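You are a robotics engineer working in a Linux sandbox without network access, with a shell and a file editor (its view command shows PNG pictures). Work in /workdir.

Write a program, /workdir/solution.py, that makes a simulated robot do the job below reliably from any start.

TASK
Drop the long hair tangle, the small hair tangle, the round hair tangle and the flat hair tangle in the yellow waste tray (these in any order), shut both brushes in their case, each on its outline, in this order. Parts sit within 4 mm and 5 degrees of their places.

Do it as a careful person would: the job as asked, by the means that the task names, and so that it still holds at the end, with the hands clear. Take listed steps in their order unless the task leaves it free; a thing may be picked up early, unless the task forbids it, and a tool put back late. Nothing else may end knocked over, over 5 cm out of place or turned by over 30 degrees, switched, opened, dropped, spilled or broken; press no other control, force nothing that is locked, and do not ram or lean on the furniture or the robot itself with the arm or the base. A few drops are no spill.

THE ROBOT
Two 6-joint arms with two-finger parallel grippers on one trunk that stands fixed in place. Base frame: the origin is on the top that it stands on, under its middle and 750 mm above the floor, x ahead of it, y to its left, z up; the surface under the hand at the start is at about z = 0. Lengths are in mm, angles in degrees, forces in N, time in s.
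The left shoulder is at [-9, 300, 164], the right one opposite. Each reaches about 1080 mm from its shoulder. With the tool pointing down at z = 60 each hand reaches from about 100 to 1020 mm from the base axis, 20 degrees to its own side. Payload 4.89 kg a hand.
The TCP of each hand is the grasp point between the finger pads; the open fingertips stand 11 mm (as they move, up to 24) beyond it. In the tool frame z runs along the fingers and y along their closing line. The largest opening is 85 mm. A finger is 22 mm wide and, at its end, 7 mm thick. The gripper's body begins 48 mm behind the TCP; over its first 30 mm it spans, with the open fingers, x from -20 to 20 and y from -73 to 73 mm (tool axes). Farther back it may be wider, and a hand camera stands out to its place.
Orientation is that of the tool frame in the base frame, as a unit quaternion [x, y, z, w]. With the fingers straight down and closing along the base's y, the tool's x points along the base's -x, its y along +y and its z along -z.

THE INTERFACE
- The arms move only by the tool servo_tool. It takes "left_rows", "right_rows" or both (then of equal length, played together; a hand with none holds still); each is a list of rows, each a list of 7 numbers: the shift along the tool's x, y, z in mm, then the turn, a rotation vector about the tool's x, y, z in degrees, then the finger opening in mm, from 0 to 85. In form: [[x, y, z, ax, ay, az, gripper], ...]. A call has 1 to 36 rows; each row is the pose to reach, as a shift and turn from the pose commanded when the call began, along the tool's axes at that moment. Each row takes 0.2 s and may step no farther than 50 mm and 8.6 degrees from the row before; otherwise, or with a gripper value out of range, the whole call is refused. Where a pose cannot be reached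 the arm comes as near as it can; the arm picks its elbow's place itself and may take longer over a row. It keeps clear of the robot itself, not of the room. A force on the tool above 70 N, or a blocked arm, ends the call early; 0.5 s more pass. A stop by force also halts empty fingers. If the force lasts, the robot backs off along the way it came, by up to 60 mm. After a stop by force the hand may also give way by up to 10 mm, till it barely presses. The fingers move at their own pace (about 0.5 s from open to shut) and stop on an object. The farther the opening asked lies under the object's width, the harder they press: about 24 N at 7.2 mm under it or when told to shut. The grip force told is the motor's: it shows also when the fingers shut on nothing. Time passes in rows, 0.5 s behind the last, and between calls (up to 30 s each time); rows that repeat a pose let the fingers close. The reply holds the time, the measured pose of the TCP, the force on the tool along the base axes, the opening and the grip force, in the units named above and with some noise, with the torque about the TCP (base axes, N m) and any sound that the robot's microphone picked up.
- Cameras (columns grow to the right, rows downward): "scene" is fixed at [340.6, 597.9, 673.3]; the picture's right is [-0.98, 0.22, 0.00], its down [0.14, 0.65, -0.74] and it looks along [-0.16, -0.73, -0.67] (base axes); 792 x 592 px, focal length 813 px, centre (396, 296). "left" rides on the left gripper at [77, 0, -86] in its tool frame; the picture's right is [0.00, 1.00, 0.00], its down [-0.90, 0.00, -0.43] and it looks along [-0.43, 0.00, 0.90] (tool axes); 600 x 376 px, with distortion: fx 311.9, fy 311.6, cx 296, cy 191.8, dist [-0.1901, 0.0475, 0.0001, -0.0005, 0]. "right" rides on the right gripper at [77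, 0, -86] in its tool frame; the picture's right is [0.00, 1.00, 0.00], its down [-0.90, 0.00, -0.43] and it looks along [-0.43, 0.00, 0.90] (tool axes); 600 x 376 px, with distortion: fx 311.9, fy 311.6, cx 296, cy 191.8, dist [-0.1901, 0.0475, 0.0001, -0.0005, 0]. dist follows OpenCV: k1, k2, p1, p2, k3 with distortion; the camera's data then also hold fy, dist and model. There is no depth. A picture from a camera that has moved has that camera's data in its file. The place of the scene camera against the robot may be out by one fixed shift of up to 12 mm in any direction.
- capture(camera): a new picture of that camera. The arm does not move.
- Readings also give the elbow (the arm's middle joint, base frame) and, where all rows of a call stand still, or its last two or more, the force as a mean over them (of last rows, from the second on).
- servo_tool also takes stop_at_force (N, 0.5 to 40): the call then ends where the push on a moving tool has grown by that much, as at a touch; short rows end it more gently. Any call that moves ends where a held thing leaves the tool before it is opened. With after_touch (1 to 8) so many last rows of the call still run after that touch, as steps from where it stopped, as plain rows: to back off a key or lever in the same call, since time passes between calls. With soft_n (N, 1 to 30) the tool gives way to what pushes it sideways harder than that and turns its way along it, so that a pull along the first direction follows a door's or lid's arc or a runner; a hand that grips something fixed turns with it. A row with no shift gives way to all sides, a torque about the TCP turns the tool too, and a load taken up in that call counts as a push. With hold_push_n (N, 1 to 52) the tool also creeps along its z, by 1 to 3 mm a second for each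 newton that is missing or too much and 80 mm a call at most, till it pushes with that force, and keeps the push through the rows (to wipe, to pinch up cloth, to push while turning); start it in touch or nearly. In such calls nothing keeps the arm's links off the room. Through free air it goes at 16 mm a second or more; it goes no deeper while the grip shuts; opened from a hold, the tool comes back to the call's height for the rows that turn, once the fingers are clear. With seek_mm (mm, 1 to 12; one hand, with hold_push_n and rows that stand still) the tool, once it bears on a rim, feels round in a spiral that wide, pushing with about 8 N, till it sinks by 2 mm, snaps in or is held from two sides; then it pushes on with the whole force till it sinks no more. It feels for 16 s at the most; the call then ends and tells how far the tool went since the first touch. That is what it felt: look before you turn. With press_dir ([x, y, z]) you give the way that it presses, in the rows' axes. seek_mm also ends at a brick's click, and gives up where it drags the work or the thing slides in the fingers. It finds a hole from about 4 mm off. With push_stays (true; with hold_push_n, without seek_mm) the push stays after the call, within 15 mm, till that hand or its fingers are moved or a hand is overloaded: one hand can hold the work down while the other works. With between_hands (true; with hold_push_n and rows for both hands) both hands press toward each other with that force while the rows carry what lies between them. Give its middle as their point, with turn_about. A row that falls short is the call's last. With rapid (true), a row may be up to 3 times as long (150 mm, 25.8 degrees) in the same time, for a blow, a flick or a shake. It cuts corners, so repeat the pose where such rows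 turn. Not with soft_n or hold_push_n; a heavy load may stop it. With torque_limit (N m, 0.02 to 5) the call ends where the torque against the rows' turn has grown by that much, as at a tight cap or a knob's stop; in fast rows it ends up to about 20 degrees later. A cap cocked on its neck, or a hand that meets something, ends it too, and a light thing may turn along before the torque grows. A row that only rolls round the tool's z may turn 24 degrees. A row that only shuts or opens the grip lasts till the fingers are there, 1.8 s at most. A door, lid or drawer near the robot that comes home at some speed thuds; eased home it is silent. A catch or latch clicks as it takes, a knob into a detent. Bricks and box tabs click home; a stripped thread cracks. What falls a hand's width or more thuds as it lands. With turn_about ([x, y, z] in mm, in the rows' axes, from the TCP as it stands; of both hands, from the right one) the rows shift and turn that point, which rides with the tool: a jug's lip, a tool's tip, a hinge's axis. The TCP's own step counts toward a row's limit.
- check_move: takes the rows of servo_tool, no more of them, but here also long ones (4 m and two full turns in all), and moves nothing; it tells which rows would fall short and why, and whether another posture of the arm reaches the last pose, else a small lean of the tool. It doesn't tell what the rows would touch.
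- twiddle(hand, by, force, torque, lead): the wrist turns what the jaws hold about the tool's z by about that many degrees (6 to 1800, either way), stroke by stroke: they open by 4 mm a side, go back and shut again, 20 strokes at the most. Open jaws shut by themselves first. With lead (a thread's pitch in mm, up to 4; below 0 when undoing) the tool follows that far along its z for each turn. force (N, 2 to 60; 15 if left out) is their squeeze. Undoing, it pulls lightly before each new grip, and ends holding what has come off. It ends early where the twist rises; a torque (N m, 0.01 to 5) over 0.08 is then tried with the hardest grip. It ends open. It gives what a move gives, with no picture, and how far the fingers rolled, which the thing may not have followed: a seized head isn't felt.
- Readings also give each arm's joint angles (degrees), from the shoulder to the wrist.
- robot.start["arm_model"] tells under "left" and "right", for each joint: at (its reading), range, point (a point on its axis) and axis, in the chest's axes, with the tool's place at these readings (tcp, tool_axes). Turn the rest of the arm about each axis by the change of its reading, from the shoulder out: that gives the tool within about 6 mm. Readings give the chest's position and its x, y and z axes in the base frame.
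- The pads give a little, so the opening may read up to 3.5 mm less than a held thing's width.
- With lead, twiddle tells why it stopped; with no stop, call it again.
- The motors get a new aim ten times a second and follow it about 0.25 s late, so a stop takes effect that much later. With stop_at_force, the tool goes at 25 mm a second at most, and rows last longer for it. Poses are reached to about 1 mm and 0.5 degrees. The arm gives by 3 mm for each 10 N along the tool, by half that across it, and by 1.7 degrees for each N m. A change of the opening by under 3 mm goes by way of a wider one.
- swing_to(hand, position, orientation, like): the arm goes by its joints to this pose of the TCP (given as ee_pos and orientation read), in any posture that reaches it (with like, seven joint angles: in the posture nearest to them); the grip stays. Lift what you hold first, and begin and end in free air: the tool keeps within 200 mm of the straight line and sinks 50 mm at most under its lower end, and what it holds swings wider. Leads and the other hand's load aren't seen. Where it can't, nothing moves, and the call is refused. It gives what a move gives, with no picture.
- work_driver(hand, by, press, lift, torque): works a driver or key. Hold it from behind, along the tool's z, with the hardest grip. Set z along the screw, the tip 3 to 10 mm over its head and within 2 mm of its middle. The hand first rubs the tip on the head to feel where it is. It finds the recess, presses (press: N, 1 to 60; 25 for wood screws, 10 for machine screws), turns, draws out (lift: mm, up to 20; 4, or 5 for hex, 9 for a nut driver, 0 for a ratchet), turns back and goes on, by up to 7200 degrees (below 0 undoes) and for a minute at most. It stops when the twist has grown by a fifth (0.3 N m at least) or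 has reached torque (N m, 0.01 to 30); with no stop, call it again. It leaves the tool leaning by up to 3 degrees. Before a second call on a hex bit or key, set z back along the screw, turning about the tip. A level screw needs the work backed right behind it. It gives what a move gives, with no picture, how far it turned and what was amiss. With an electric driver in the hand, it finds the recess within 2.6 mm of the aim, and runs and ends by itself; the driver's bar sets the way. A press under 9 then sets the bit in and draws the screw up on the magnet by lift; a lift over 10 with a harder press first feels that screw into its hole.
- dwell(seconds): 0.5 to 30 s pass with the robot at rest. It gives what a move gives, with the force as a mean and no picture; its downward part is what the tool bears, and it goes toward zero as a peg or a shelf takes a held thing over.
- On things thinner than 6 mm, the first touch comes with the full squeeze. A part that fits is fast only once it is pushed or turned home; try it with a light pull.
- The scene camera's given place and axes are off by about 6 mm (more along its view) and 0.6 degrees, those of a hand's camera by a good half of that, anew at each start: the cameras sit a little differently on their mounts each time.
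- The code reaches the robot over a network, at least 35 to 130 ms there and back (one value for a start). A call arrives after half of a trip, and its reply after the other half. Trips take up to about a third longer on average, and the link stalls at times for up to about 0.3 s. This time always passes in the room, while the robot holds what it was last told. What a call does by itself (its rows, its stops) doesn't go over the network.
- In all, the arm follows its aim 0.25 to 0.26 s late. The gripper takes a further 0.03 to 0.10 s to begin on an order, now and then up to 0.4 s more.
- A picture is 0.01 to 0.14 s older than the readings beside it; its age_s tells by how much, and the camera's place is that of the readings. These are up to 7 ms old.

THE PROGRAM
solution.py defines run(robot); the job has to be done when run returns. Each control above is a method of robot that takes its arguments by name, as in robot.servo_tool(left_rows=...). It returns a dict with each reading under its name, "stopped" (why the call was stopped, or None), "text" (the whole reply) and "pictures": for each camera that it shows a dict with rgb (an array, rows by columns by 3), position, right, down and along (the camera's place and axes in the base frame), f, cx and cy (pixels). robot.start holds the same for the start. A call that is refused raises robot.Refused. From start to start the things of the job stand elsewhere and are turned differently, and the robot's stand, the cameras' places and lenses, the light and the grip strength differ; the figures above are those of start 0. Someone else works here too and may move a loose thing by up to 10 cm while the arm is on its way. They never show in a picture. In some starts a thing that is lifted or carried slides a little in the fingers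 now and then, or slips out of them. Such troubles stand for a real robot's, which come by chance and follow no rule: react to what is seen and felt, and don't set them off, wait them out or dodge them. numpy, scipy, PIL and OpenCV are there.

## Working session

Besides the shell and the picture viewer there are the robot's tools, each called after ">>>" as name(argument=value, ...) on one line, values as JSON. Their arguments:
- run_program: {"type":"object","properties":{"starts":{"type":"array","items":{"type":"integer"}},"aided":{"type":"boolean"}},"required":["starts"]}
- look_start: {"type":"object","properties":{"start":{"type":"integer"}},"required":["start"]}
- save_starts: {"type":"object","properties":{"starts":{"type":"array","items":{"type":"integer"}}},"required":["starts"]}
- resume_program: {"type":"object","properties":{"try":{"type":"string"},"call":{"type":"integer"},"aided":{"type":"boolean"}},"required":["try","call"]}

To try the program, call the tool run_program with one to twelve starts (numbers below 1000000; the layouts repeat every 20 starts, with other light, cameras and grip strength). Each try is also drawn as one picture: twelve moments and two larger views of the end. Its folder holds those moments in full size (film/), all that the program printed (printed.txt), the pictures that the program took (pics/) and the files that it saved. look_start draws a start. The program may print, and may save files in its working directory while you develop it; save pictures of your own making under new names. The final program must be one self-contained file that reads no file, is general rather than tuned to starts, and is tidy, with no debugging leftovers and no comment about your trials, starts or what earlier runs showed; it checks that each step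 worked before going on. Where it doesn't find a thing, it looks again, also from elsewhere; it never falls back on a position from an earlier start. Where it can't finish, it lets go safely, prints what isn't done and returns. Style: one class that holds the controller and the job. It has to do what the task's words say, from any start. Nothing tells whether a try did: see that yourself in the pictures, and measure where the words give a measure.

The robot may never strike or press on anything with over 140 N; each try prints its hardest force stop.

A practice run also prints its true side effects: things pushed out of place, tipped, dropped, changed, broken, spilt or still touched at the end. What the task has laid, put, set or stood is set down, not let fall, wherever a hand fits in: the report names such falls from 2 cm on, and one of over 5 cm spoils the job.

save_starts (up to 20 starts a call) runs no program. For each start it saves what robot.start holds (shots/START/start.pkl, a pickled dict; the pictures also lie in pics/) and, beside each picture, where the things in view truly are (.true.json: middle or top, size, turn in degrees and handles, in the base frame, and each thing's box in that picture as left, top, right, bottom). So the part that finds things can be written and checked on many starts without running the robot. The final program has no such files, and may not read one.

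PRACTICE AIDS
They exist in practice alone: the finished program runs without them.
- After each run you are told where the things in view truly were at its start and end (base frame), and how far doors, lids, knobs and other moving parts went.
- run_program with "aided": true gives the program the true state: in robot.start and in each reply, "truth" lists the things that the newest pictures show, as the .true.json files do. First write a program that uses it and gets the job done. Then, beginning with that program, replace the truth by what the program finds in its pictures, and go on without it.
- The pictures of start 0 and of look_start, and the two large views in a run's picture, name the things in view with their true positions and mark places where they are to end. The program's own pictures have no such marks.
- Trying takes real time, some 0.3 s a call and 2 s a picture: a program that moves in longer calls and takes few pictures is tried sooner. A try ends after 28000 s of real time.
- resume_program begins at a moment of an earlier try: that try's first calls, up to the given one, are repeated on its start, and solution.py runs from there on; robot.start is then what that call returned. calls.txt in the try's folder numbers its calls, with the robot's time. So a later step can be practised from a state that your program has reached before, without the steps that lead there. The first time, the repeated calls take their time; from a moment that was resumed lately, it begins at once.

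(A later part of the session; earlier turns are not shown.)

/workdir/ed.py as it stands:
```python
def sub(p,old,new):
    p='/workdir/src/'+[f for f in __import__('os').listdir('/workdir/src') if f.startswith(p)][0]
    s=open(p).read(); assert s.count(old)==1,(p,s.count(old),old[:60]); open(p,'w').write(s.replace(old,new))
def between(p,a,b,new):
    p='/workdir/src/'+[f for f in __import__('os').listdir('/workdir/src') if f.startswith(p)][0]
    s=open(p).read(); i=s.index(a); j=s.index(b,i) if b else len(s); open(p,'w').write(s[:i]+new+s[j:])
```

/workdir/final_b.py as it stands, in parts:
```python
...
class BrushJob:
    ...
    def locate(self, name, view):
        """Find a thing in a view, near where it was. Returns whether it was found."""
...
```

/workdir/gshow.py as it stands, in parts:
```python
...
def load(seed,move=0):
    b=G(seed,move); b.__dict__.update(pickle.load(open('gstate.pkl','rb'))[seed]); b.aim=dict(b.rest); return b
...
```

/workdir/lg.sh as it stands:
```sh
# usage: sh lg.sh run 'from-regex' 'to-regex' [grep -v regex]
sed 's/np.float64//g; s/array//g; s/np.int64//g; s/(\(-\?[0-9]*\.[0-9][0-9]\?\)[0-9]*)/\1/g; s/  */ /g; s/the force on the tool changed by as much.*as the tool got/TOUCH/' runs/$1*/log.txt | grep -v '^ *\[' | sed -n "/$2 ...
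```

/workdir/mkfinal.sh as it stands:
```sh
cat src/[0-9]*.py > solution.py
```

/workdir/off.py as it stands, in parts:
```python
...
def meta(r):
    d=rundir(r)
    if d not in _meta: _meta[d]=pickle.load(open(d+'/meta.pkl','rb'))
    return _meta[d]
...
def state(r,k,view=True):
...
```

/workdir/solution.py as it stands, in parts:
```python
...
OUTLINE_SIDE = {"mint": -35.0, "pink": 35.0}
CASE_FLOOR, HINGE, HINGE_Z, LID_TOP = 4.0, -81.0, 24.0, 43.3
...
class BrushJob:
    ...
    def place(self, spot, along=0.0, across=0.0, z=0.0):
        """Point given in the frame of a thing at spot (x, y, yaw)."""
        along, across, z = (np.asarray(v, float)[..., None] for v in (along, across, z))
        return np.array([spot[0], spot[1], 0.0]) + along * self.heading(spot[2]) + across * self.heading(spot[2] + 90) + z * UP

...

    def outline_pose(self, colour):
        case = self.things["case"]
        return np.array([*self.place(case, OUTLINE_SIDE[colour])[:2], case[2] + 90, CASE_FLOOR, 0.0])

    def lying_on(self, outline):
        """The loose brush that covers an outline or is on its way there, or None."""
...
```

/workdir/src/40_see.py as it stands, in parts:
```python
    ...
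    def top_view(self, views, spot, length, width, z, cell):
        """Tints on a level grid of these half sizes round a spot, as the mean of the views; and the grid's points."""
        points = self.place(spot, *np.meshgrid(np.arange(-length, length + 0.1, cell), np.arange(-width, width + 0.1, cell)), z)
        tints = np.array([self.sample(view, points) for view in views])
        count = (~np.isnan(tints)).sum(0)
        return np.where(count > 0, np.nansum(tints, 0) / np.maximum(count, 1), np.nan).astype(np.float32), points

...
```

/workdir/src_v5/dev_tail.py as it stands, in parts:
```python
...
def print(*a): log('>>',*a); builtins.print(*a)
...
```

```bash
cd /workdir && f=runs/047_start71002/log.txt; n=$(grep -n "stow mint" $f | head -1 | cut -d: -f1); sed -n "$n,\$p" $f | grep -v "array(\[\[\|^       \[\|grip\|agree\|landing" | cut -c1-135 | sed 's/np.float64//; s/array//' | head -62; python3 - <<'E'
from off import *
M=meta('047_start71002')
for k,m in enumerate(M):
    if m['tag'].startswith('stow'):
        print(k,m['tag'],[(t['name'][:5],t['centre'],t['yaw']) for t in m['truth'] if t['name'] in('brush case','mint hairbrush','pink hairbrush')])
E
grep -o '"name": "[^"]*goal[^}]*}' shots/0/pics/*.true.json | head -3
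```

```text
298 stow mint
298 inspect mint
    pic 27 right stow/inspect
     fit mint -> (([ 177.2, -110.1,  -10.5,    0. ,    0. ]), 199, (0.8991477491954806))
301 inspect case right
    pic 28 right stow/lay_in/inspect
     fit case -> (([300.42,  71.38, -74.  ,   0.  , 176.  ]), 775, (0.8715137792088333))
305 carry mint [290.77 105.02  16.     4.     0.  ] ('right', 0, 0, -13.0)
    pic 29 right stow/lay_in/carry/take_hold
     fit mint -> (([ 176.71, -109.28,  -10.47,    0.  ,    0.  ]), 199, (0.859965854905198))
    play stow/lay_in/carry/take_hold/move right None off [-0.33  0.92 -0.17] w 35.3 
    pic 30 right stow/lay_in/carry
     fit mint -> (([291.71, 105.22,  15.65,  48.93,   0.  ]), 99, (0.9077049475332345))
     fit case -> (([300.57,  71.06, -74.05,   0.  , 176.  ]), 290, (0.6223766777292661))
    play stow/lay_in/carry/move right stopped in row 12 (right hand): the force on the tool changed by as much as was asked; the comman
327 inspect mint
    pic 31 right stow/inspect
     fit mint -> (([291.79, 104.92,  16.06,   4.  ,   0.  ]), 139, (0.9655027448705747))
     fit case -> (([300.75,  71.14, -74.03,   0.  , 176.  ]), 481, (0.8896044617986558))
     relative [291.79 104.92  16.06   4.     0.  ] -> [-34.93   0.68  90.09   4.     0.  ]
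331 stow pink
331 inspect pink
    pic 32 right stow/inspect
     fit pink -> (([ 399.82, -281.05,   -8.63,    0.  ,    0.  ]), 199, (0.9596590298843272))
336 inspect case right
    pic 33 right stow/lay_in/inspect
     fit case -> (([300.94,  71.46, -73.87,   0.  , 176.  ]), 665, (0.9112196652968781))
341 carry pink [310.67  37.84  16.13   4.     0.  ] ('right', 0, 0, -13.0)
    pic 34 right stow/lay_in/carry/take_hold
     fit pink -> (([ 399.29, -280.23,   -8.65,    0.  ,    0.  ]), 199, (0.9071557633502847))
    play stow/lay_in/carry/take_hold/move right None off [ 0.26  1.07 -0.47] w 34.9 
    pic 35 right stow/lay_in/carry
     fit pink -> (([309.79,  37.23,  15.37,  49.33,   0.  ]), 98, (0.9395276510898822))
     fit case -> (([300.39,  72.14, -73.43,   0.  , 176.  ]), 256, (0.763488806046275))
    play stow/lay_in/carry/move right stopped in row 12 (right hand): the force on the tool changed by as much as was asked; the comman
369 inspect pink
    pic 36 right stow/inspect
     fit pink -> (([312.16,  40.33,  16.68,   4.  ,   0.  ]), 139, (0.9655027448705747))
     fit case -> (([300.59,  72.35, -73.77,   0.  , 176.  ]), 376, (0.8967230268956208))
     relative [312.16  40.33  16.68   4.     0.  ] -> [33.98  2.17 90.46  4.    0.  ]
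373 inspect case
    pic 37 right stow/measure_seat/inspect
     fit case -> (([300.16,  71.18, -74.51,   0.  , 176.  ]), 457, (0.9507869652661616))
     fit pink -> (([311.83,  39.74,  16.46,   4.  ,   0.  ]), 139, (0.965502744870575))
     relative [311.83  39.74  16.46   4.     0.  ] -> [33.41  2.85 90.97  4.    0.  ]
377 inspect case right
    pic 38 right stow/lay_in/inspect
     fit case -> (([300.28,  70.74, -74.6 ,   0.  , 176.  ]), 470, (0.92709912244267))
379 carry pink [309.57  37.    15.4    4.     0.  ] ('right', 0, 0, -13.0)
    pic 39 right stow/lay_in/carry/take_hold
     fit pink -> (([312.47,  39.61,  16.63,   4.  ,   0.  ]), 139, (0.9655027448705747))
    play stow/lay_in/carry/take_hold/move right None off [ 0.29 -0.49  0.33] w 35.3 
    pic 40 right stow/lay_in/carry
     fit pink -> (([308.92,  36.01,  15.64,  49.93,   0.  ]), 97, (0.8878211699615541))
     fit case -> (([300.45,  72.03, -73.47,   0.  , 176.  ]), 259, (0.8038783811481345))
    play stow/lay_in/carry/move right stopped in row 13 (right hand): the force on the tool changed by as much as was asked; the comman
399 inspect pink
    pic 41 right stow/inspect
     fit pink -> (([310.31,  37.77,  15.79,   4.  ,   0.  ]), 139, (0.9655027448705747))
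     fit case -> (([300.69,  72.25, -73.8 ,   0.  , 176.  ]), 378, (0.9014190711133585))
     relative [310.31  37.77  15.79   4.     0.  ] -> [35.8  -0.38 89.6   4.    0.  ]
403 stow mint
27 stow/inspect [('brush', [299.0, 71.0, 12.0], -74.0), ('mint ', [176.0, -110.0, 14.0], -11.0), ('pink ', [399.0, -281.0, 14.0], -9.0)]
28 stow/lay_in/inspect [('brush', [299.0, 71.0, 12.0], -74.0), ('mint ', [176.0, -110.0, 14.0], -11.0), ('pink ', [399.0, -281.0, 14.0], -9.0)]
29 stow/lay_in/carry/take_hold [('brush', [299.0, 71.0, 12.0], -74.0), ('mint ', [176.0, -110.0, 14.0], -11.0), ('pink ', [399.0, -281.0, 14.0], -9.0)]
30 stow/lay_in/carry [('brush', [299.0, 71.0, 12.0], -74.0), ('mint ', [292.0, 105.0, 64.0], 15.0), ('pink ', [399.0, -281.0, 14.0], -9.0)]
31 stow/inspect [('brush', [299.0, 71.0, 12.0], -74.0), ('mint ', [291.0, 105.0, 19.0], 16.0), ('pink ', [399.0, -281.0, 14.0], -9.0)]
32 stow/inspect [('brush', [299.0, 71.0, 12.0], -74.0), ('mint ', [291.0, 105.0, 19.0], 16.0), ('pink ', [399.0, -281.0, 14.0], -9.0)]
33 stow/lay_in/inspect [('brush', [299.0, 71.0, 12.0], -74.0), ('mint ', [291.0, 105.0, 19.0], 16.0), ('pink ', [399.0, -281.0, 14.0], -9.0)]
34 stow/lay_in/carry/take_hold [('brush', [299.0, 71.0, 12.0], -74.0), ('mint ', [291.0, 105.0, 19.0], 16.0), ('pink ', [399.0, -281.0, 14.0], -9.0)]
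35 stow/lay_in/carry [('brush', [299.0, 71.0, 12.0], -74.0), ('mint ', [291.0, 105.0, 19.0], 16.0), ('pink ', [310.0, 37.0, 64.0], 15.0)]
36 stow/inspect [('brush', [299.0, 71.0, 12.0], -74.0), ('mint ', [291.0, 105.0, 19.0], 16.0), ('pink ', [312.0, 39.0, 19.0], 17.0)]
37 stow/measure_seat/inspect [('brush', [299.0, 71.0, 12.0], -74.0), ('mint ', [291.0, 105.0, 19.0], 16.0), ('pink ', [312.0, 39.0, 19.0], 17.0)]
38 stow/lay_in/inspect [('brush', [299.0, 71.0, 12.0], -74.0), ('mint ', [291.0, 105.0, 19.0], 16.0), ('pink ', [312.0, 39.0, 19.0], 17.0)]
39 stow/lay_in/carry/take_hold [('brush', [299.0, 71.0, 12.0], -74.0), ('mint ', [291.0, 105.0, 19.0], 16.0), ('pink ', [312.0, 39.0, 19.0], 17.0)]
40 stow/lay_in/carry [('brush', [299.0, 71.0, 12.0], -74.0), ('mint ', [291.0, 105.0, 19.0], 16.0), ('pink ', [309.0, 36.0, 65.0], 16.0)]
41 stow/inspect [('brush', [299.0, 71.0, 12.0], -74.0), ('mint ', [291.0, 105.0, 19.0], 16.0), ('pink ', [309.0, 37.0, 19.0], 16.0)]
42 stow/inspect [('brush', [299.0, 71.0, 12.0], -74.0), ('mint ', [291.0, 105.0, 19.0], 16.0), ('pink ', [309.0, 37.0, 19.0], 16.0)]
```

```bash
cd /workdir && python3 - <<'E'
from ed import *
sub('30','''    def outline_pose(self, colour):
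        case = self.things["case"]
        return np.array([*self.place(case, OUTLINE_SIDE[colour])[:2], case[2] + 90, CASE_FLOOR, 0.0])
''','''    def outline_pose(self, colour):
        """Where a brush is laid on its outline: a millimetre back, which leaves its bristles room at the wall."""
        case = self.things["case"]
        return np.array([*self.place(case, OUTLINE_SIDE[colour], -1)[:2], case[2] + 90, CASE_FLOOR, 0.0])
''')
E
sh mkfinal.sh && awk 'length>140' solution.py && python3 -c "import ast;ast.parse(open('solution.py').read())" && cp solution.py final_c.py && rm -rf src_v6 && cp -r src src_v6 && grep -n "def landing_pose" -A16 solution.py && (python3 dry2.py 0 0 > d2.log 2>&1 &)
```

```text
944:    def landing_pose(self, hand, view, goal, grip):
945-        """Tool pose that lays the carried brush at goal, allowing for how one view shows both it and the case below it."""
946-        (p, R), (now, axes) = self.grip_pose(goal, *grip), self.pose(hand)
947-        expected = goal + (*(now - p)[:2], Rotation.from_matrix(axes @ R.T).as_rotvec(degrees=True)[2], (now - p)[2], 0)
948-        pose, count, share = self.fit(self.carried, [view], expected, (3, 1, 0.7, 0, 0), (4, 3, 2.5))
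949-        if grip[0] or count < 50 or share < 0.55 or np.abs(pose - expected).max() > 4:
950-            return p, R
951-        case, count, share = self.fit("case", [view], self.things["case"], (3, 3, 1, 0, 0), (4, 3, 2.5))
952-        if count > 100 and share > 0.55:
953-            goal = goal + (case - self.things["case"]) * (0.75, 0.75, 0, 0, 0)
954-        (origin, frame), (target, target_frame) = self.brush_frame(pose), self.brush_frame(goal)
955-        return target + target_frame @ frame.T @ (now - origin), target_frame @ frame.T @ axes
956-
957-    def carry(self, colour, goal, choice):
958-        """Take a brush to a goal in the case or on the counter, and set it down there."""
959-        hand, *grip = choice
960-        self.take_hold(colour, *choice)
```

>>> run_program(starts=[72000,72001,72002,72003,72004,72005,72006,72007,72008,72009], aided=false)

```text
start 72000: the program ran to its end; ended at 426 s after 183 calls; force stops 0; side effects: none; picture: runs/048_start72000/film.png
truly, at the start (base frame, mm): long hair tangle middle [348.0, -227.0, 32.0]; waste tray top [451.0, -403.0, 4.0], turned -88.0 degrees; small hair tangle middle [391.0, -229.0, 32.0]; round hair tangle middle [328.0, -111.0, 32.0]; flat hair tangle middle [288.0, -110.0, 32.0]; brush case middle [257.0, 91.0, 12.0], turned 173.0 degrees; mint hairbrush middle [248.0, -104.0, 14.0], turned -5.0 degrees; pink hairbrush middle [304.0, -234.0, 14.0], turned 4.0 degrees; yellow waste tray middle [451.0, -403.0, 18.0], turned -88.0 degrees; brush case lid middle [420.0, 72.0, 15.0], turned to 176.0 degrees (shut 0.0, open 176.0)
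truly, at the end (base frame, mm): long hair tangle middle [420.0, -423.0, 9.0]; waste tray top [451.0, -403.0, 4.0], turned -88.0 degrees; small hair tangle middle [473.0, -392.0, 9.0]; round hair tangle middle [483.0, -427.0, 9.0]; flat hair tangle middle [419.0, -378.0, 8.0]; brush case middle [254.0, 96.0, 12.0], turned 173.0 degrees; mint hairbrush middle [291.0, 91.0, 19.0], turned -96.0 degrees; pink hairbrush middle [220.0, 100.0, 19.0], turned -96.0 degrees
truly, parts that move: brush case lid turns from 0 (shut) to 176 (open) degrees: 176 at the start, -0 to 176 on the way, -0 at the end
The job is done.

start 72001: the program ran to its end; ended at 413 s after 183 calls; force stops 0; side effects: none; picture: runs/048_start72001/film.png
truly, at the start (base frame, mm): long hair tangle middle [353.0, -529.0, 32.0]; waste tray top [473.0, -689.0, 4.0], turned -112.0 degrees; small hair tangle middle [390.0, -551.0, 32.0]; round hair tangle middle [508.0, -387.0, 32.0]; flat hair tangle middle [468.0, -389.0, 32.0]; brush case middle [458.0, -193.0, 12.0], turned -48.0 degrees; mint hairbrush middle [428.0, -386.0, 14.0], turned -1.0 degrees; pink hairbrush middle [310.0, -516.0, 14.0], turned -23.0 degrees; brush case lid middle [350.0, -71.0, 15.0], turned to 176.0 degrees (shut 0.0, open 176.0); old toothbrush middle [260.0, 115.0, 8.0], turned -10.0 degrees; brush-cleaning rake middle [251.0, 180.0, 7.0], turned 10.0 degrees; lilac hairbrush middle [306.0, 260.0, 14.0], turned 3.0 degrees; plastic cup middle [405.0, 350.0, 50.0], turned -90.0 degrees
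truly, at the end (base frame, mm): long hair tangle middle [439.0, -694.0, 9.0]; waste tray top [473.0, -689.0, 4.0], turned -112.0 degrees; small hair tangle middle [510.0, -686.0, 8.0]; round hair tangle middle [498.0, -722.0, 12.0]; flat hair tangle middle [448.0, -653.0, 8.0]; brush case middle [467.0, -197.0, 12.0], turned -47.0 degrees; plastic cup middle [405.0, 350.0, 50.0], turned -90.0 degrees; yellow waste tray middle [473.0, -689.0, 18.0], turned -112.0 degrees; lilac hairbrush middle [306.0, 260.0, 14.0], turned 3.0 degrees; sponge middle [250.0, 350.0, 16.0]; hair dryer middle [467.0, 462.0, 35.0], turned -90.0 degrees; spray bottle middle [440.0, 595.0, 135.0], turned 0.0 degrees
truly, parts that move: brush case lid turns from 0 (shut) to 176 (open) degrees: 176 at the start, -0 to 176 on the way, -0 at the end; hair dryer switch slides from 0 (shut) to 24 (open) mm: -0 at the start, -0 to -0 on the way, -0 at the end
The job is done.

start 72002: the program ran to its end; ended at 408 s after 183 calls; force stops 0; side effects: none; picture: runs/048_start72002/film.png
truly, at the start (base frame, mm): long hair tangle middle [444.0, -281.0, 32.0]; waste tray top [287.0, -428.0, 4.0], turned -70.0 degrees; small hair tangle middle [485.0, -292.0, 32.0]; round hair tangle middle [255.0, -124.0, 32.0]; flat hair tangle middle [215.0, -119.0, 32.0]; brush case middle [299.0, 71.0, 12.0], turned -74.0 degrees; mint hairbrush middle [176.0, -110.0, 14.0], turned -11.0 degrees; pink hairbrush middle [399.0, -279.0, 14.0], turned -8.0 degrees; yellow waste tray middle [287.0, -428.0, 18.0], turned -70.0 degrees
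truly, at the end (base frame, mm): long hair tangle middle [265.0, -455.0, 9.0]; waste tray top [287.0, -428.0, 4.0], turned -70.0 degrees; small hair tangle middle [325.0, -400.0, 8.0]; round hair tangle middle [327.0, -439.0, 9.0]; flat hair tangle middle [242.0, -419.0, 8.0]; brush case middle [300.0, 69.0, 12.0], turned -73.0 degrees
truly, parts that move: brush case lid turns from 0 (shut) to 176 (open) degrees: 176 at the start, -0 to 176 on the way, -0 at the end
The job is done.

start 72003: the program ran to its end; ended at 436 s after 214 calls; force stops 0; side effects: none; picture: runs/048_start72003/film.png
truly, at the start (base frame, mm): long hair tangle middle [430.0, -299.0, 32.0]; waste tray top [407.0, -473.0, 4.0], turned -62.0 degrees; small hair tangle middle [471.0, -311.0, 32.0]; round hair tangle middle [433.0, -213.0, 32.0]; flat hair tangle middle [393.0, -215.0, 32.0]; brush case middle [330.0, 6.0, 12.0], turned -8.0 degrees; mint hairbrush middle [353.0, -213.0, 14.0], turned 0.0 degrees; pink hairbrush middle [385.0, -297.0, 14.0], turned -8.0 degrees; yellow waste tray middle [407.0, -473.0, 18.0], turned -62.0 degrees; brush case lid middle [167.0, 28.0, 15.0], turned to 176.0 degrees (shut 0.0, open 176.0)
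truly, at the end (base frame, mm): long hair tangle middle [427.0, -433.0, 9.0]; waste tray top [407.0, -473.0, 4.0], turned -62.0 degrees; small hair tangle middle [454.0, -464.0, 9.0]; round hair tangle middle [450.0, -486.0, 12.0]; flat hair tangle middle [366.0, -470.0, 8.0]; brush case middle [334.0, 4.0, 12.0], turned -7.0 degrees; old toothbrush middle [260.0, 315.0, 8.0], turned -10.0 degrees
truly, parts that move: brush case lid turns from 0 (shut) to 176 (open) degrees: 176 at the start, -0 to 176 on the way, -0 at the end
Not done: 1 of the tangles were not seen to land in the tray.

start 72004: the program ran to its end; ended at 526 s after 213 calls; force stops 0; side effects: none; picture: runs/048_start72004/film.png
truly, at the start (base frame, mm): long hair tangle middle [292.0, -539.0, 32.0]; waste tray top [352.0, -745.0, 4.0], turned -91.0 degrees; small hair tangle middle [335.0, -544.0, 32.0]; round hair tangle middle [337.0, -407.0, 32.0]; flat hair tangle middle [299.0, -397.0, 32.0]; brush case middle [366.0, -176.0, 12.0], turned -75.0 degrees; mint hairbrush middle [261.0, -381.0, 14.0], turned -20.0 degrees; pink hairbrush middle [248.0, -544.0, 14.0], turned 0.0 degrees; brush case lid middle [325.0, -17.0, 16.0], turned to 175.4 degrees (shut 0.0, open 176.0); yellow waste tray middle [352.0, -745.0, 18.0], turned -91.0 degrees; lilac hairbrush middle [256.0, 210.0, 14.0], turned 3.0 degrees; brush-cleaning rake middle [201.0, 130.0, 7.0], turned 10.0 degrees; plastic cup middle [355.0, 300.0, 50.0], turned -90.0 degrees
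truly, at the end (base frame, mm): long hair tangle middle [321.0, -765.0, 9.0]; waste tray top [352.0, -745.0, 4.0], turned -91.0 degrees; small hair tangle middle [395.0, -710.0, 8.0]; round hair tangle middle [388.0, -770.0, 9.0]; flat hair tangle middle [330.0, -734.0, 8.0]; brush case middle [368.0, -178.0, 12.0], turned -75.0 degrees; yellow waste tray middle [352.0, -745.0, 18.0], turned -91.0 degrees; plastic cup middle [355.0, 300.0, 50.0], turned -90.0 degrees; spray bottle middle [390.0, 545.0, 135.0], turned 0.0 degrees; hair dryer middle [417.0, 412.0, 35.0], turned -90.0 degrees
truly, parts that move: brush case lid turns from 0 (shut) to 176 (open) degrees: 175.4 at the start, -0 to 175.7 on the way, -0 at the end; hair dryer switch slides from 0 (shut) to 24 (open) mm: -0 at the start, -0 to -0 on the way, -0 at the end
The job is done.

start 72005: the program ran to its end; ended at 445 s after 198 calls; force stops 0; side effects: none; picture: runs/048_start72005/film.png
truly, at the start (base frame, mm): long hair tangle middle [358.0, -526.0, 32.0]; waste tray top [433.0, -685.0, 4.0], turned -115.0 degrees; small hair tangle middle [399.0, -537.0, 32.0]; round hair tangle middle [433.0, -388.0, 32.0]; flat hair tangle middle [395.0, -396.0, 32.0]; brush case middle [284.0, -186.0, 12.0], turned -28.0 degrees; mint hairbrush middle [354.0, -399.0, 14.0], turned 7.0 degrees; pink hairbrush middle [313.0, -524.0, 14.0], turned -8.0 degrees; yellow waste tray middle [433.0, -685.0, 18.0], turned -115.0 degrees; old toothbrush middle [260.0, 115.0, 8.0], turned -10.0 degrees
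truly, at the end (base frame, mm): long hair tangle middle [395.0, -689.0, 9.0]; waste tray top [433.0, -685.0, 4.0], turned -115.0 degrees; small hair tangle middle [471.0, -684.0, 8.0]; round hair tangle middle [456.0, -723.0, 9.0]; flat hair tangle middle [412.0, -650.0, 8.0]; brush case middle [288.0, -186.0, 12.0], turned -26.0 degrees; yellow waste tray middle [433.0, -685.0, 18.0], turned -115.0 degrees; plastic cup middle [405.0, 350.0, 50.0], turned -90.0 degrees; lilac hairbrush middle [306.0, 260.0, 14.0], turned 3.0 degrees; hair dryer switch middle [438.0, 496.0, 44.0], slid to -0.0 (shut 0.0, open 24.0); sponge middle [250.0, 350.0, 16.0]; hair dryer middle [467.0, 462.0, 35.0], turned -90.0 degrees; spray bottle middle [440.0, 595.0, 135.0], turned 0.0 degrees
truly, parts that move: hair dryer switch slides from 0 (shut) to 24 (open) mm: -0 at the start, -0 to -0 on the way, -0 at the end; brush case lid turns from 0 (shut) to 176 (open) degrees: 176 at the start, -0 to 176 on the way, -0 at the end
The job is done.

start 72006: the program ran to its end; ended at 398 s after 182 calls; force stops 0; side effects: none; picture: runs/048_start72006/film.png
truly, at the start (base frame, mm): long hair tangle middle [520.0, -489.0, 32.0]; waste tray top [319.0, -610.0, 4.0], turned -91.0 degrees; small hair tangle middle [562.0, -499.0, 32.0]; round hair tangle middle [456.0, -319.0, 32.0]; flat hair tangle middle [417.0, -312.0, 32.0]; brush case middle [425.0, -105.0, 12.0], turned -106.0 degrees; mint hairbrush middle [378.0, -301.0, 14.0], turned -14.0 degrees; pink hairbrush middle [475.0, -488.0, 14.0], turned -7.0 degrees; yellow waste tray middle [319.0, -610.0, 18.0], turned -91.0 degrees; brush case lid middle [471.0, 53.0, 15.0], turned to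 176.0 degrees (shut 0.0, open 176.0)
truly, at the end (base frame, mm): long hair tangle middle [286.0, -631.0, 9.0]; waste tray top [319.0, -610.0, 4.0], turned -91.0 degrees; small hair tangle middle [348.0, -592.0, 8.0]; round hair tangle middle [350.0, -637.0, 12.0]; flat hair tangle middle [287.0, -585.0, 8.0]; brush case middle [424.0, -114.0, 12.0], turned -106.0 degrees; yellow waste tray middle [319.0, -610.0, 18.0], turned -91.0 degrees; plastic cup middle [405.0, 400.0, 50.0], turned -90.0 degrees; lilac hairbrush middle [306.0, 310.0, 14.0], turned 3.0 degrees; brush-cleaning rake middle [251.0, 230.0, 7.0], turned 10.0 degrees
truly, parts that move: brush case lid turns from 0 (shut) to 176 (open) degrees: 176 at the start, -0 to 176 on the way, -0 at the end; spray bottle trigger turns from 0 (shut) to 20 (open) degrees: -0 at the start, -0 to -0 on the way, -0 at the end; centre table drawer slides from 0 (shut) to 344 (open) mm: 0 at the start, 0 to 0 on the way, 0 at the end; top right table drawer slides from 0 (shut) to 344 (open) mm: 0 at the start, 0 to 0 on the way, 0 at the end; middle right table drawer slides from 0 (shut) to 344 (open) mm: 0 at the start, 0 to 0 on the way, 0 at the end
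The job is done.

start 72007: the program ran to its end; ended at 448 s after 195 calls; force stops 0; side effects: none; picture: runs/048_start72007/film.png
truly, at the start (base frame, mm): long hair tangle middle [358.0, -448.0, 32.0]; waste tray top [344.0, -612.0, 4.0], turned -72.0 degrees; small hair tangle middle [401.0, -453.0, 32.0]; round hair tangle middle [499.0, -328.0, 32.0]; flat hair tangle middle [460.0, -334.0, 32.0]; brush case middle [320.0, -121.0, 12.0], turned -137.0 degrees; mint hairbrush middle [420.0, -337.0, 14.0], turned 6.0 degrees; pink hairbrush middle [313.0, -452.0, 14.0], turned 0.0 degrees; brush case lid middle [439.0, -8.0, 15.0], turned to 176.0 degrees (shut 0.0, open 176.0); old toothbrush middle [260.0, 165.0, 8.0], turned -10.0 degrees; yellow waste tray middle [344.0, -612.0, 18.0], turned -72.0 degrees; brush-cleaning rake middle [251.0, 230.0, 7.0], turned 10.0 degrees
truly, at the end (base frame, mm): long hair tangle middle [334.0, -643.0, 9.0]; waste tray top [344.0, -612.0, 4.0], turned -72.0 degrees; small hair tangle middle [371.0, -586.0, 8.0]; round hair tangle middle [385.0, -625.0, 9.0]; flat hair tangle middle [303.0, -602.0, 8.0]; brush case middle [317.0, -127.0, 12.0], turned -137.0 degrees; mint hairbrush middle [343.0, -102.0, 19.0], turned -46.0 degrees; yellow waste tray middle [344.0, -612.0, 18.0], turned -72.0 degrees; plastic cup middle [405.0, 400.0, 50.0], turned -90.0 degrees; lilac hairbrush middle [306.0, 310.0, 14.0], turned 3.0 degrees; sponge middle [250.0, 400.0, 16.0]; brush-cleaning rake middle [251.0, 230.0, 7.0], turned 10.0 degrees
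truly, parts that move: brush case lid turns from 0 (shut) to 176 (open) degrees: 176 at the start, -0 to 176 on the way, -0 at the end
The job is done.

start 72008: the program ran to its end; ended at 422 s after 194 calls; force stops 0; side effects: none; picture: runs/048_start72008/film.png
truly, at the start (base frame, mm): long hair tangle middle [407.0, -449.0, 32.0]; waste tray top [349.0, -621.0, 4.0], turned -90.0 degrees; small hair tangle middle [450.0, -455.0, 32.0]; round hair tangle middle [345.0, -329.0, 32.0]; flat hair tangle middle [306.0, -337.0, 32.0]; brush case middle [355.0, -185.0, 12.0], turned -79.0 degrees; mint hairbrush middle [266.0, -341.0, 14.0], turned 8.0 degrees; pink hairbrush middle [362.0, -454.0, 14.0], turned 0.0 degrees; yellow waste tray middle [349.0, -621.0, 18.0], turned -90.0 degrees; brush case lid middle [324.0, -24.0, 15.0], turned to 176.0 degrees (shut 0.0, open 176.0)
truly, at the end (base frame, mm): long hair tangle middle [318.0, -638.0, 9.0]; waste tray top [349.0, -621.0, 4.0], turned -90.0 degrees; small hair tangle middle [387.0, -585.0, 8.0]; round hair tangle middle [379.0, -647.0, 9.0]; flat hair tangle middle [314.0, -598.0, 8.0]; brush case middle [358.0, -187.0, 12.0], turned -79.0 degrees; yellow waste tray middle [349.0, -621.0, 18.0], turned -90.0 degrees
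truly, parts that move: brush case lid turns from 0 (shut) to 176 (open) degrees: 176 at the start, -0 to 176 on the way, -0 at the end
The job is done.

start 72009: the program ran to its end; ended at 423 s after 186 calls; force stops 0; side effects: none; picture: runs/048_start72009/film.png
truly, at the start (base frame, mm): long hair tangle middle [399.0, -338.0, 32.0]; waste tray top [315.0, -522.0, 4.0], turned -119.0 degrees; small hair tangle middle [441.0, -337.0, 32.0]; round hair tangle middle [332.0, -151.0, 32.0]; flat hair tangle middle [293.0, -158.0, 32.0]; brush case middle [378.0, 37.0, 12.0], turned -151.0 degrees; mint hairbrush middle [253.0, -159.0, 14.0], turned 5.0 degrees; pink hairbrush middle [355.0, -349.0, 14.0], turned 9.0 degrees; yellow waste tray middle [315.0, -522.0, 18.0], turned -119.0 degrees; brush case lid middle [521.0, 117.0, 15.0], turned to 176.0 degrees (shut 0.0, open 176.0)
truly, at the end (base frame, mm): long hair tangle middle [276.0, -518.0, 9.0]; waste tray top [315.0, -522.0, 4.0], turned -119.0 degrees; small hair tangle middle [365.0, -514.0, 8.0]; round hair tangle middle [328.0, -565.0, 12.0]; flat hair tangle middle [304.0, -473.0, 8.0]; brush case middle [371.0, 32.0, 12.0], turned -151.0 degrees; mint hairbrush middle [401.0, 50.0, 19.0], turned -62.0 degrees; pink hairbrush middle [341.0, 16.0, 19.0], turned -61.0 degrees; yellow waste tray middle [315.0, -522.0, 18.0], turned -119.0 degrees; plastic cup middle [405.0, 500.0, 50.0], turned -90.0 degrees; lilac hairbrush middle [306.0, 410.0, 14.0], turned 3.0 degrees; brush-cleaning rake middle [251.0, 330.0, 7.0], turned 10.0 degrees; old toothbrush middle [260.0, 265.0, 8.0], turned -10.0 degrees
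truly, parts that move: brush case lid turns from 0 (shut) to 176 (open) degrees: 176 at the start, -0 to 176 on the way, -0 at the end
The job is done.
```

```bash
cd /workdir; grep -c "| ok" d2.log; grep -v "| ok" d2.log; python3 - <<'E'
import cv2,glob,numpy as np
fs=sorted(glob.glob('/workdir/runs/048_start72003/pics/*right.png'))
print([f[-13:-10] for f in fs])
ims=[]
for f in fs[7:31]:
    im=(255*(cv2.imread(f)/255.)**0.6).astype(np.uint8); im=cv2.resize(im,None,fx=0.64,fy=0.64,interpolation=cv2.INTER_AREA); cv2.putText(im,f.split('/')[-1][:3],(5,20),0,0.6,(0,255,255),1); ims.append(im)
while len(ims)%5: ims.append(ims[0]*0)
cv2.imwrite('/workdir/v/a.png',np.vstack([np.hstack(ims[i:i+5]) for i in range(0,len(ims),5)]))
E
```

```text
20
['000', '008', '010', '022', '024', '027', '031', '035', '051', '059', '062', '069', '083', '091', '093', '095', '099', '112', '120', '123', '125', '131', '144', '152', '154', '156', '158', '160', '162', '165', '167', '169', '171', '173', '175', '177', '180', '182', '184', '186', '188', '190', '197', '204', '206', '208', '210', '217', '224', '226', '228', '230', '239', '241', '250']
```

View /workdir/v/a.png

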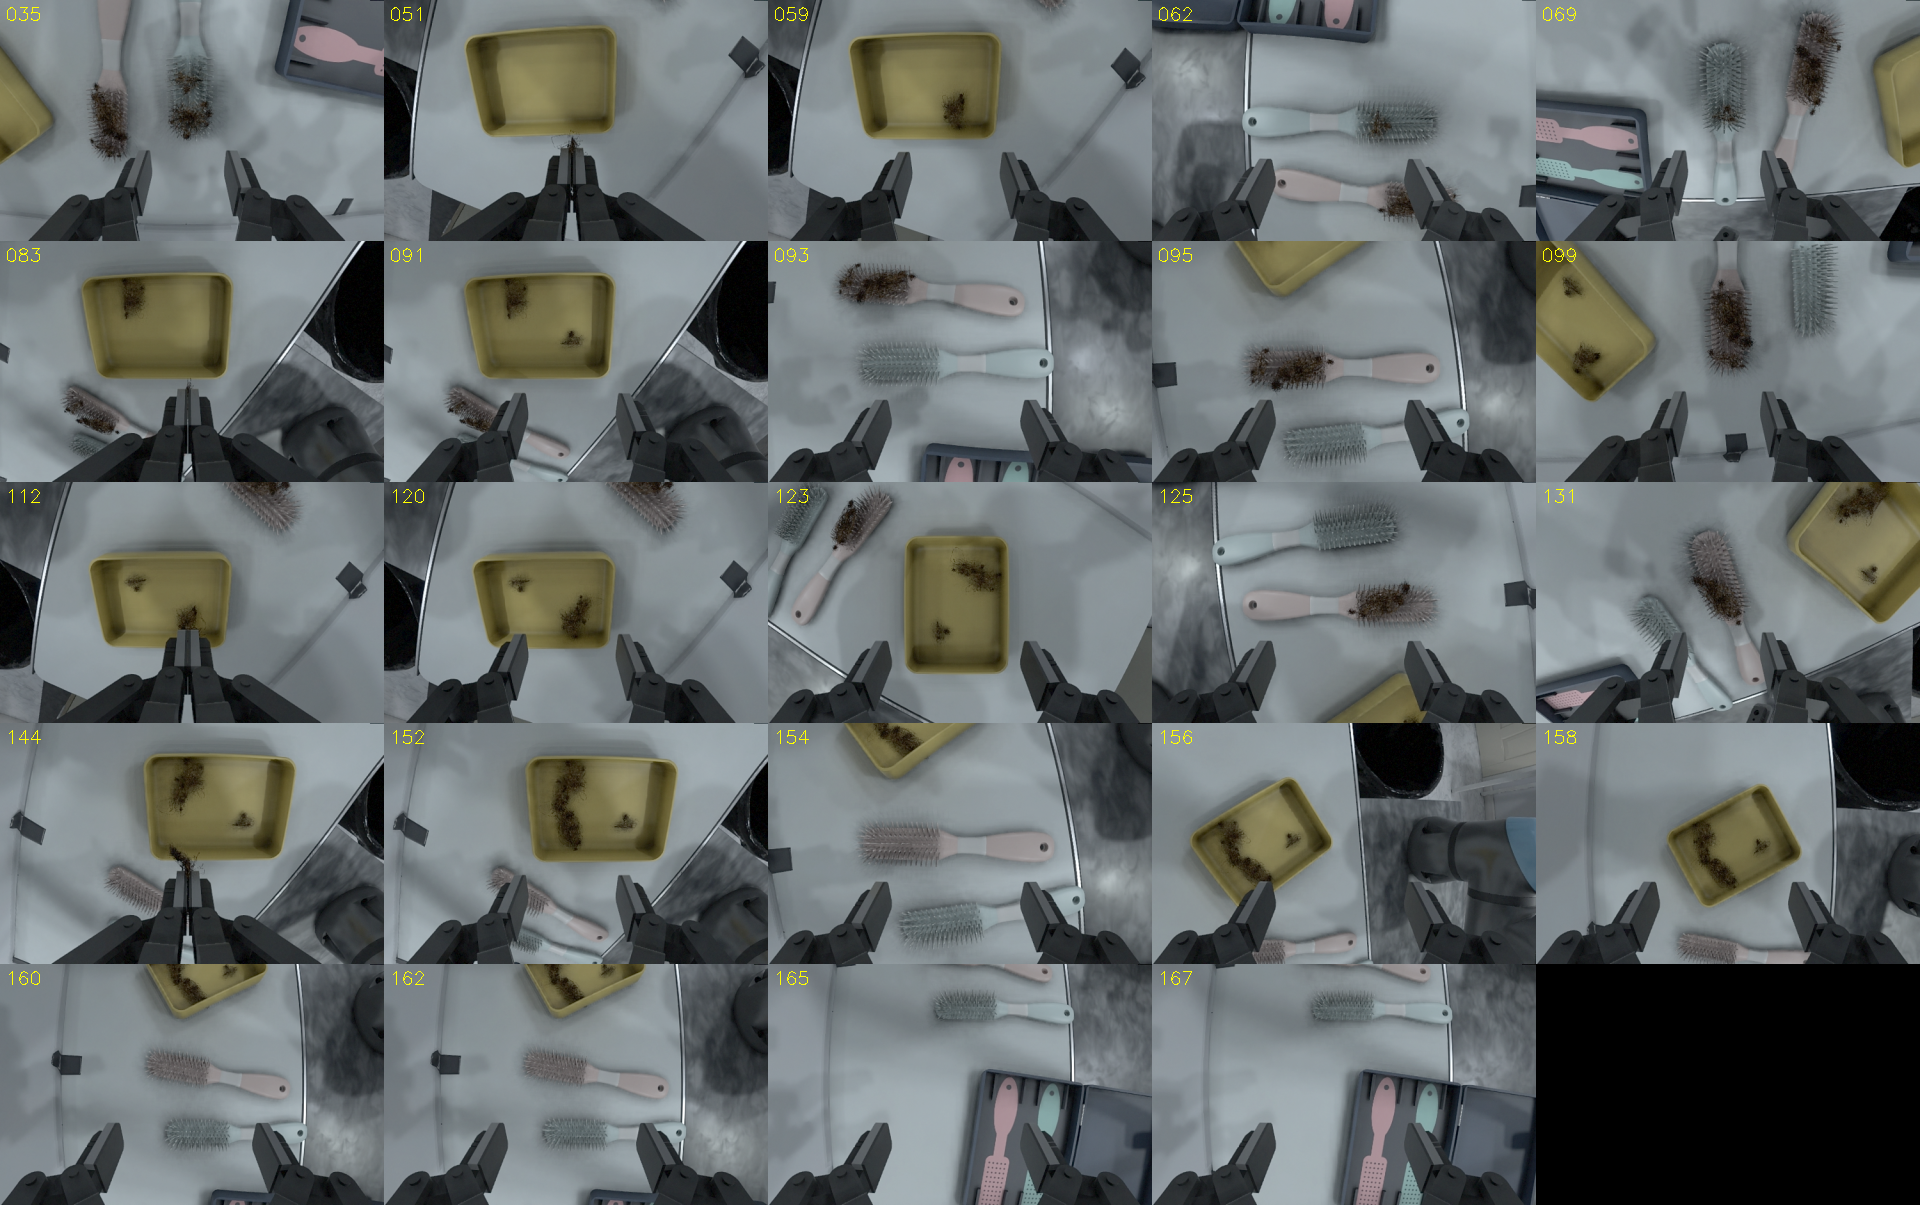

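```bash
cd /workdir && cat > t26.py <<'E'
import os; os.environ['OMP_NUM_THREADS']=os.environ['OPENBLAS_NUM_THREADS']='1'
from off import *
from scipy import ndimage
def mask(b,v):
    tint=b.top_view([v],b.things['tray'],62,82,8,1)[0]
    red,dark=(cv2.morphologyEx(cv2.GaussianBlur(np.nan_to_num(p),(0,0),1),cv2.MORPH_TOPHAT,np.ones((35,35),np.uint8)) for p in (tint[...,0],-tint[...,2]))
    return (red>0.05)&(dark>0.35)
def one(r):
    out=[]
    try: M=meta(r)
    except Exception: return out
    for k,m in enumerate(M):
        if 'discard' not in m['tag']: continue
        b,v=state(r,k)
        if b.locate('tray',v): out.append((k,m['w']['right']>20,mask(b,v)))
    return r,out
if __name__=='__main__':
    from multiprocessing import Pool
    rs=[os.path.dirname(f) for f in sorted(glob.glob('runs/*/meta.pkl')) if int(f[5:8]) in (19,20,21,43,45,46,47)]
    with Pool(2) as p: R=[x for x in p.map(one,rs,1) if x and x[1]]
    pickle.dump(R,open('t26.pkl','wb'))
E
python3 t26.py; cat > t27.py <<'E'
from off import *
from scipy import ndimage
R=pickle.load(open('t26.pkl','rb')); print(len(R))
for cut,grow in((20,4),(16,4),(16,6),(13,6)):
    pos,neg=[],[]
    for r,out in R:
        old=None
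        for k,after,m in out:
            m=m[cut:-cut,cut:-cut]; old=np.zeros_like(m) if old is None else old
            n=int((m&~old).sum()); (pos if after else neg).append((n,r[5:],k))
            if after: old=old|ndimage.maximum_filter(m,2*grow+1)
    print(cut,grow,'pos',len(pos),sorted(pos)[:4],'\n   neg pct',np.percentile([n[0] for n in neg],[50,75,90,95,100]))
rows=[np.hstack([np.pad(m,2,constant_values=1) for k,a,m in (out+[out[-1]]*8)[:8]]) for r,out in R[-12:]]
cv2.imwrite('v/a.png',255*np.hstack([np.vstack(rows[:6]),np.vstack(rows[6:])]).astype(np.uint8))
E
python3 t27.py
```

```text
33
20 4 pos 132 [(106, '047_start71005', 16), (111, '047_start71001', 16), (114, '021_start50017', 18), (118, '020_start1005', 18)] 
   neg pct [ 21.5 114.  311.3 365.2 711. ]
16 4 pos 132 [(106, '047_start71005', 16), (111, '047_start71001', 16), (114, '021_start50017', 18), (118, '020_start1005', 18)] 
   neg pct [ 51.   188.75 398.   492.75 813.  ]
16 6 pos 132 [(106, '047_start71005', 16), (111, '047_start71001', 16), (114, '021_start50017', 18), (118, '020_start1005', 18)] 
   neg pct [ 35.   152.   395.1  492.75 762.  ]
13 6 pos 132 [(106, '047_start71005', 16), (116, '047_start71001', 16), (118, '020_start1005', 18), (120, '047_start71001', 21)] 
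   neg pct [  65.    191.75  483.8   676.2  1184.  ]
```

View /workdir/v/a.png

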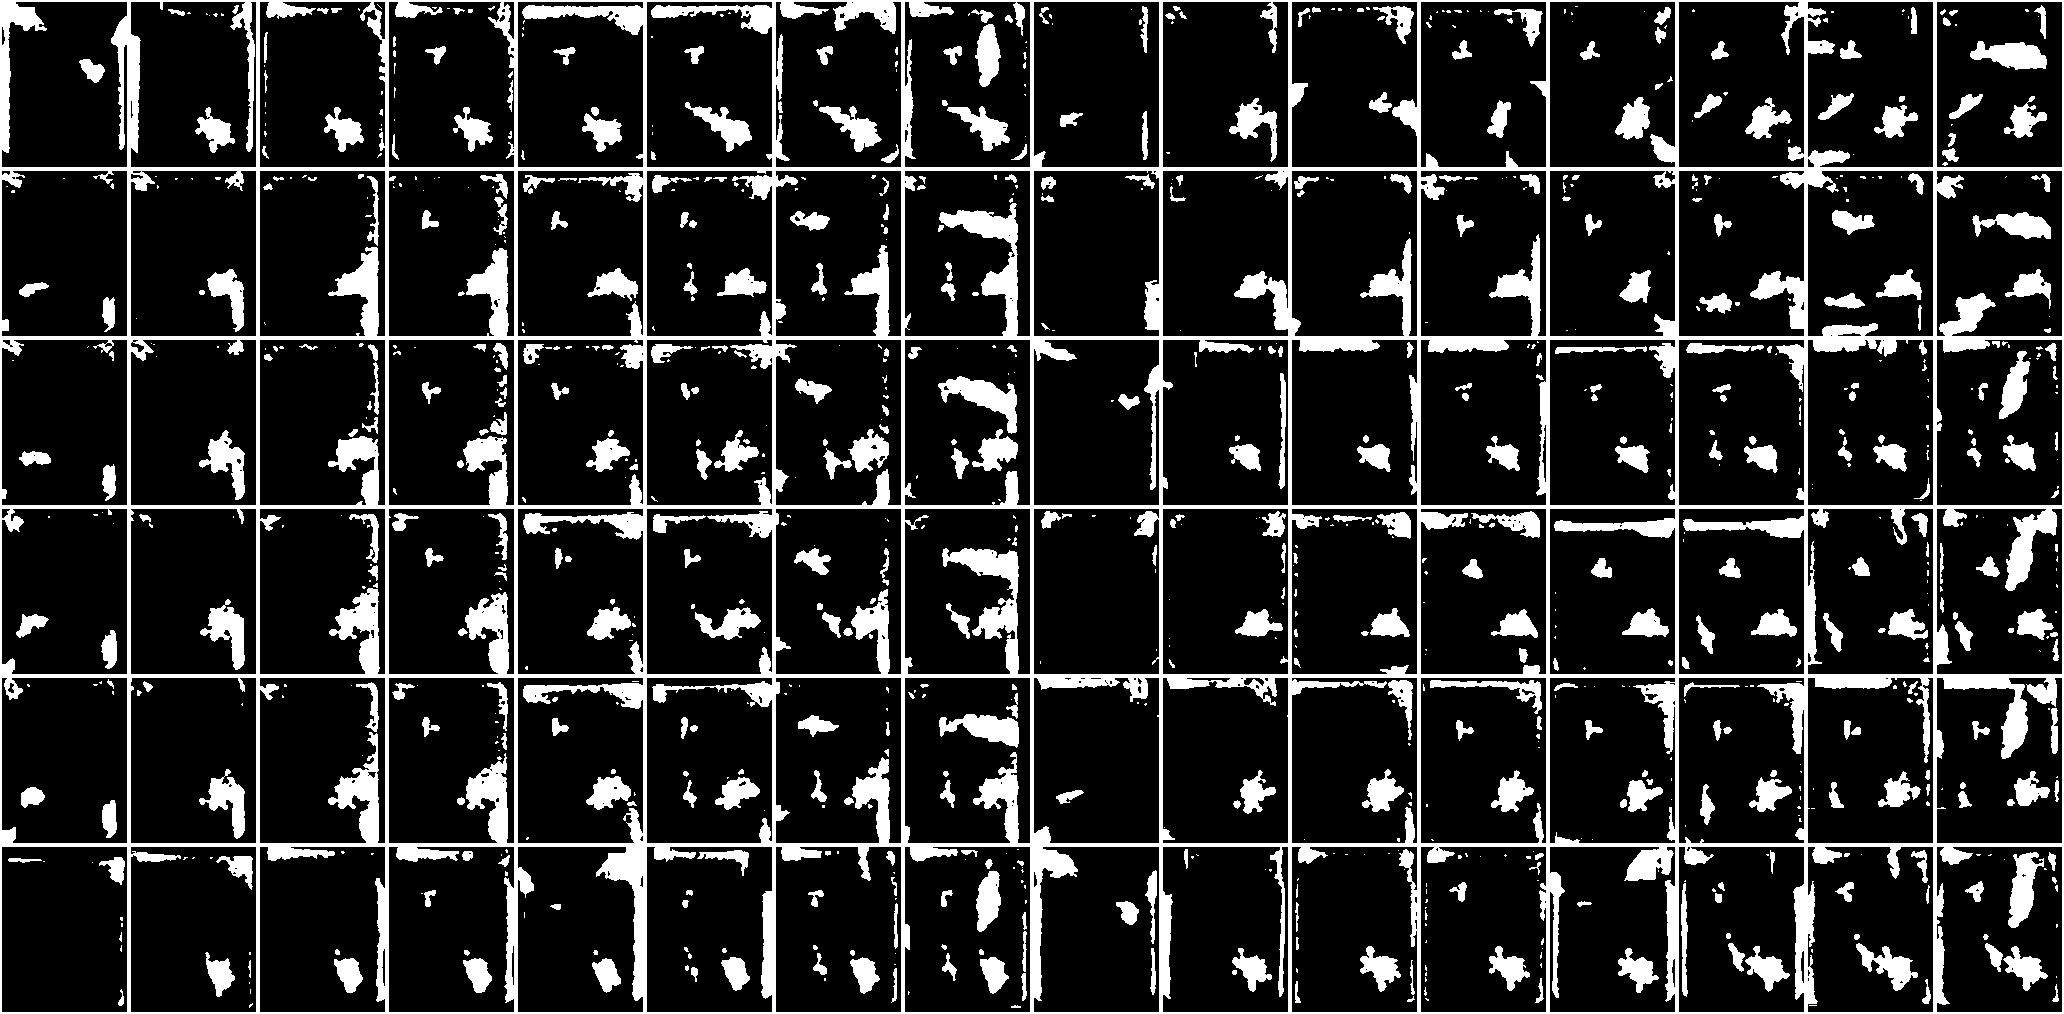

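```bash
cd /workdir && cat > t27.py <<'E'
from off import *
from scipy import ndimage
R=pickle.load(open('t26.pkl','rb'))
X,Y=np.meshgrid(np.arange(-62,63),np.arange(-82,83))
for cut,grow in((20,4),(22,4),(22,5),(24,4)):
    pos,neg=[],[]
    inner=(abs(X)<=62-cut)&(abs(Y)<=82-cut)
    for r,out in R:
        old=np.zeros_like(inner); i=0
        for k,after,m in out:
            if not after: continue
            new=m&~old&inner; px,py=[(22,34),(-22,-34),(-22,34),(22,-34)][i%4]
            pos.append((int(new.sum()),r[5:],k))
            far=np.hypot(X-px,Y-py)>(42,30,60,66)[i%4]
            neg.append((int((new&far).sum()),r[5:],k)); i+=1
            old=old|ndimage.maximum_filter(m,2*grow+1)
    print(cut,grow,'pos',sorted(pos)[:3],'\n   neg',sorted(neg)[::-1][:7])
E
python3 t27.py
```

```text
20 4 pos [(106, '047_start71005', 16), (111, '047_start71001', 16), (114, '021_start50017', 18)] 
   neg [(1003, '019_start22', 18), (664, '021_start50012', 12), (640, '020_start1007', 23), (579, '021_start50013', 14), (575, '021_start50012', 21), (564, '021_start50013', 23), (541, '020_start1011', 25)]
22 4 pos [(106, '047_start71005', 16), (111, '047_start71001', 16), (114, '021_start50017', 18)] 
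   neg [(853, '019_start22', 18), (574, '021_start50012', 12), (565, '020_start1007', 23), (516, '021_start50012', 21), (492, '021_start50013', 23), (491, '021_start50013', 14), (463, '020_start1011', 25)]
22 5 pos [(106, '047_start71005', 16), (111, '047_start71001', 16), (114, '021_start50017', 18)] 
   neg [(853, '019_start22', 18), (574, '021_start50012', 12), (551, '020_start1007', 23), (508, '021_start50012', 21), (491, '021_start50013', 14), (475, '021_start50013', 23), (460, '020_start1011', 25)]
24 4 pos [(106, '047_start71005', 16), (111, '047_start71001', 16), (114, '021_start50017', 18)] 
   neg [(701, '019_start22', 18), (488, '020_start1007', 23), (475, '021_start50012', 12), (454, '021_start50012', 21), (418, '021_start50013', 23), (401, '021_start50013', 14), (383, '020_start1011', 25)]
```

```bash
cd /workdir && grep -h -A2 "def drop_point\|(22, 34)\|binned %" runs/019_start22/solution.py runs/021_start50012/solution.py | cut -c1-170; for d in runs/02[2-9]* runs/03*; do [ -f $d/meta.pkl ] && grep -q "(22, 34), (-22, -34), (-22, 34), (22, -34)" $d/solution.py && echo -n "${d:5:3} "; done; echo; sed -i 's/in (19,20,21,43,45,46,47)/in range(22,48)/' t26.py; python3 t26.py; python3 t27.py
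```

```text
        point = self.place(tray, *[(22, 34), (-22, -34), (-22, 34), (22, -34)][self.binned % 4], 20)
        for turn, lean, toward in itertools.product((0, 180, 90, -90), (0, 15, 30), range(0, 360, 45)):
            R = self.attitude(tray[2] + turn, lean, toward)
--
        point = self.place(tray, *[(22, 34), (-22, -34), (-22, 34), (22, -34)][self.binned % 4], 20)
        for turn, lean, toward in itertools.product((0, 180, 90, -90), (0, 15, 30), range(0, 360, 45)):
            R = self.attitude(tray[2] + turn, lean, toward)
022 022 022 022 024 024 024 024 025 025 025 034 034 034 034 035 035 035 035 035 036 036 036 036 036 039 
20 4 pos [(0, '022_start60000', 18), (0, '022_start60002', 24), (0, '022_start60002', 25)] 
   neg [(1147, '036_start60017', 31), (1080, '022_start60002', 16), (1068, '024_start60002', 16), (1021, '036_start60008', 31), (834, '036_start60011', 28), (686, '022_start60000', 42), (671, '035_start60013', 24)]
22 4 pos [(0, '022_start60000', 18), (0, '022_start60002', 24), (0, '022_start60002', 25)] 
   neg [(1053, '036_start60017', 31), (994, '022_start60002', 16), (981, '024_start60002', 16), (975, '036_start60008', 31), (813, '036_start60011', 28), (686, '022_start60000', 42), (601, '024_start60009', 29)]
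22 5 pos [(0, '022_start60000', 18), (0, '022_start60002', 24), (0, '022_start60002', 25)] 
   neg [(1013, '036_start60017', 31), (994, '022_start60002', 16), (981, '024_start60002', 16), (932, '036_start60008', 31), (813, '036_start60011', 28), (686, '022_start60000', 42), (592, '034_start60016', 12)]
24 4 pos [(0, '022_start60000', 18), (0, '022_start60000', 19), (0, '022_start60002', 24)] 
   neg [(959, '036_start60017', 31), (906, '036_start60008', 31), (893, '022_start60002', 16), (889, '024_start60002', 16), (783, '036_start60011', 28), (686, '022_start60000', 42), (569, '024_start60009', 36)]
```

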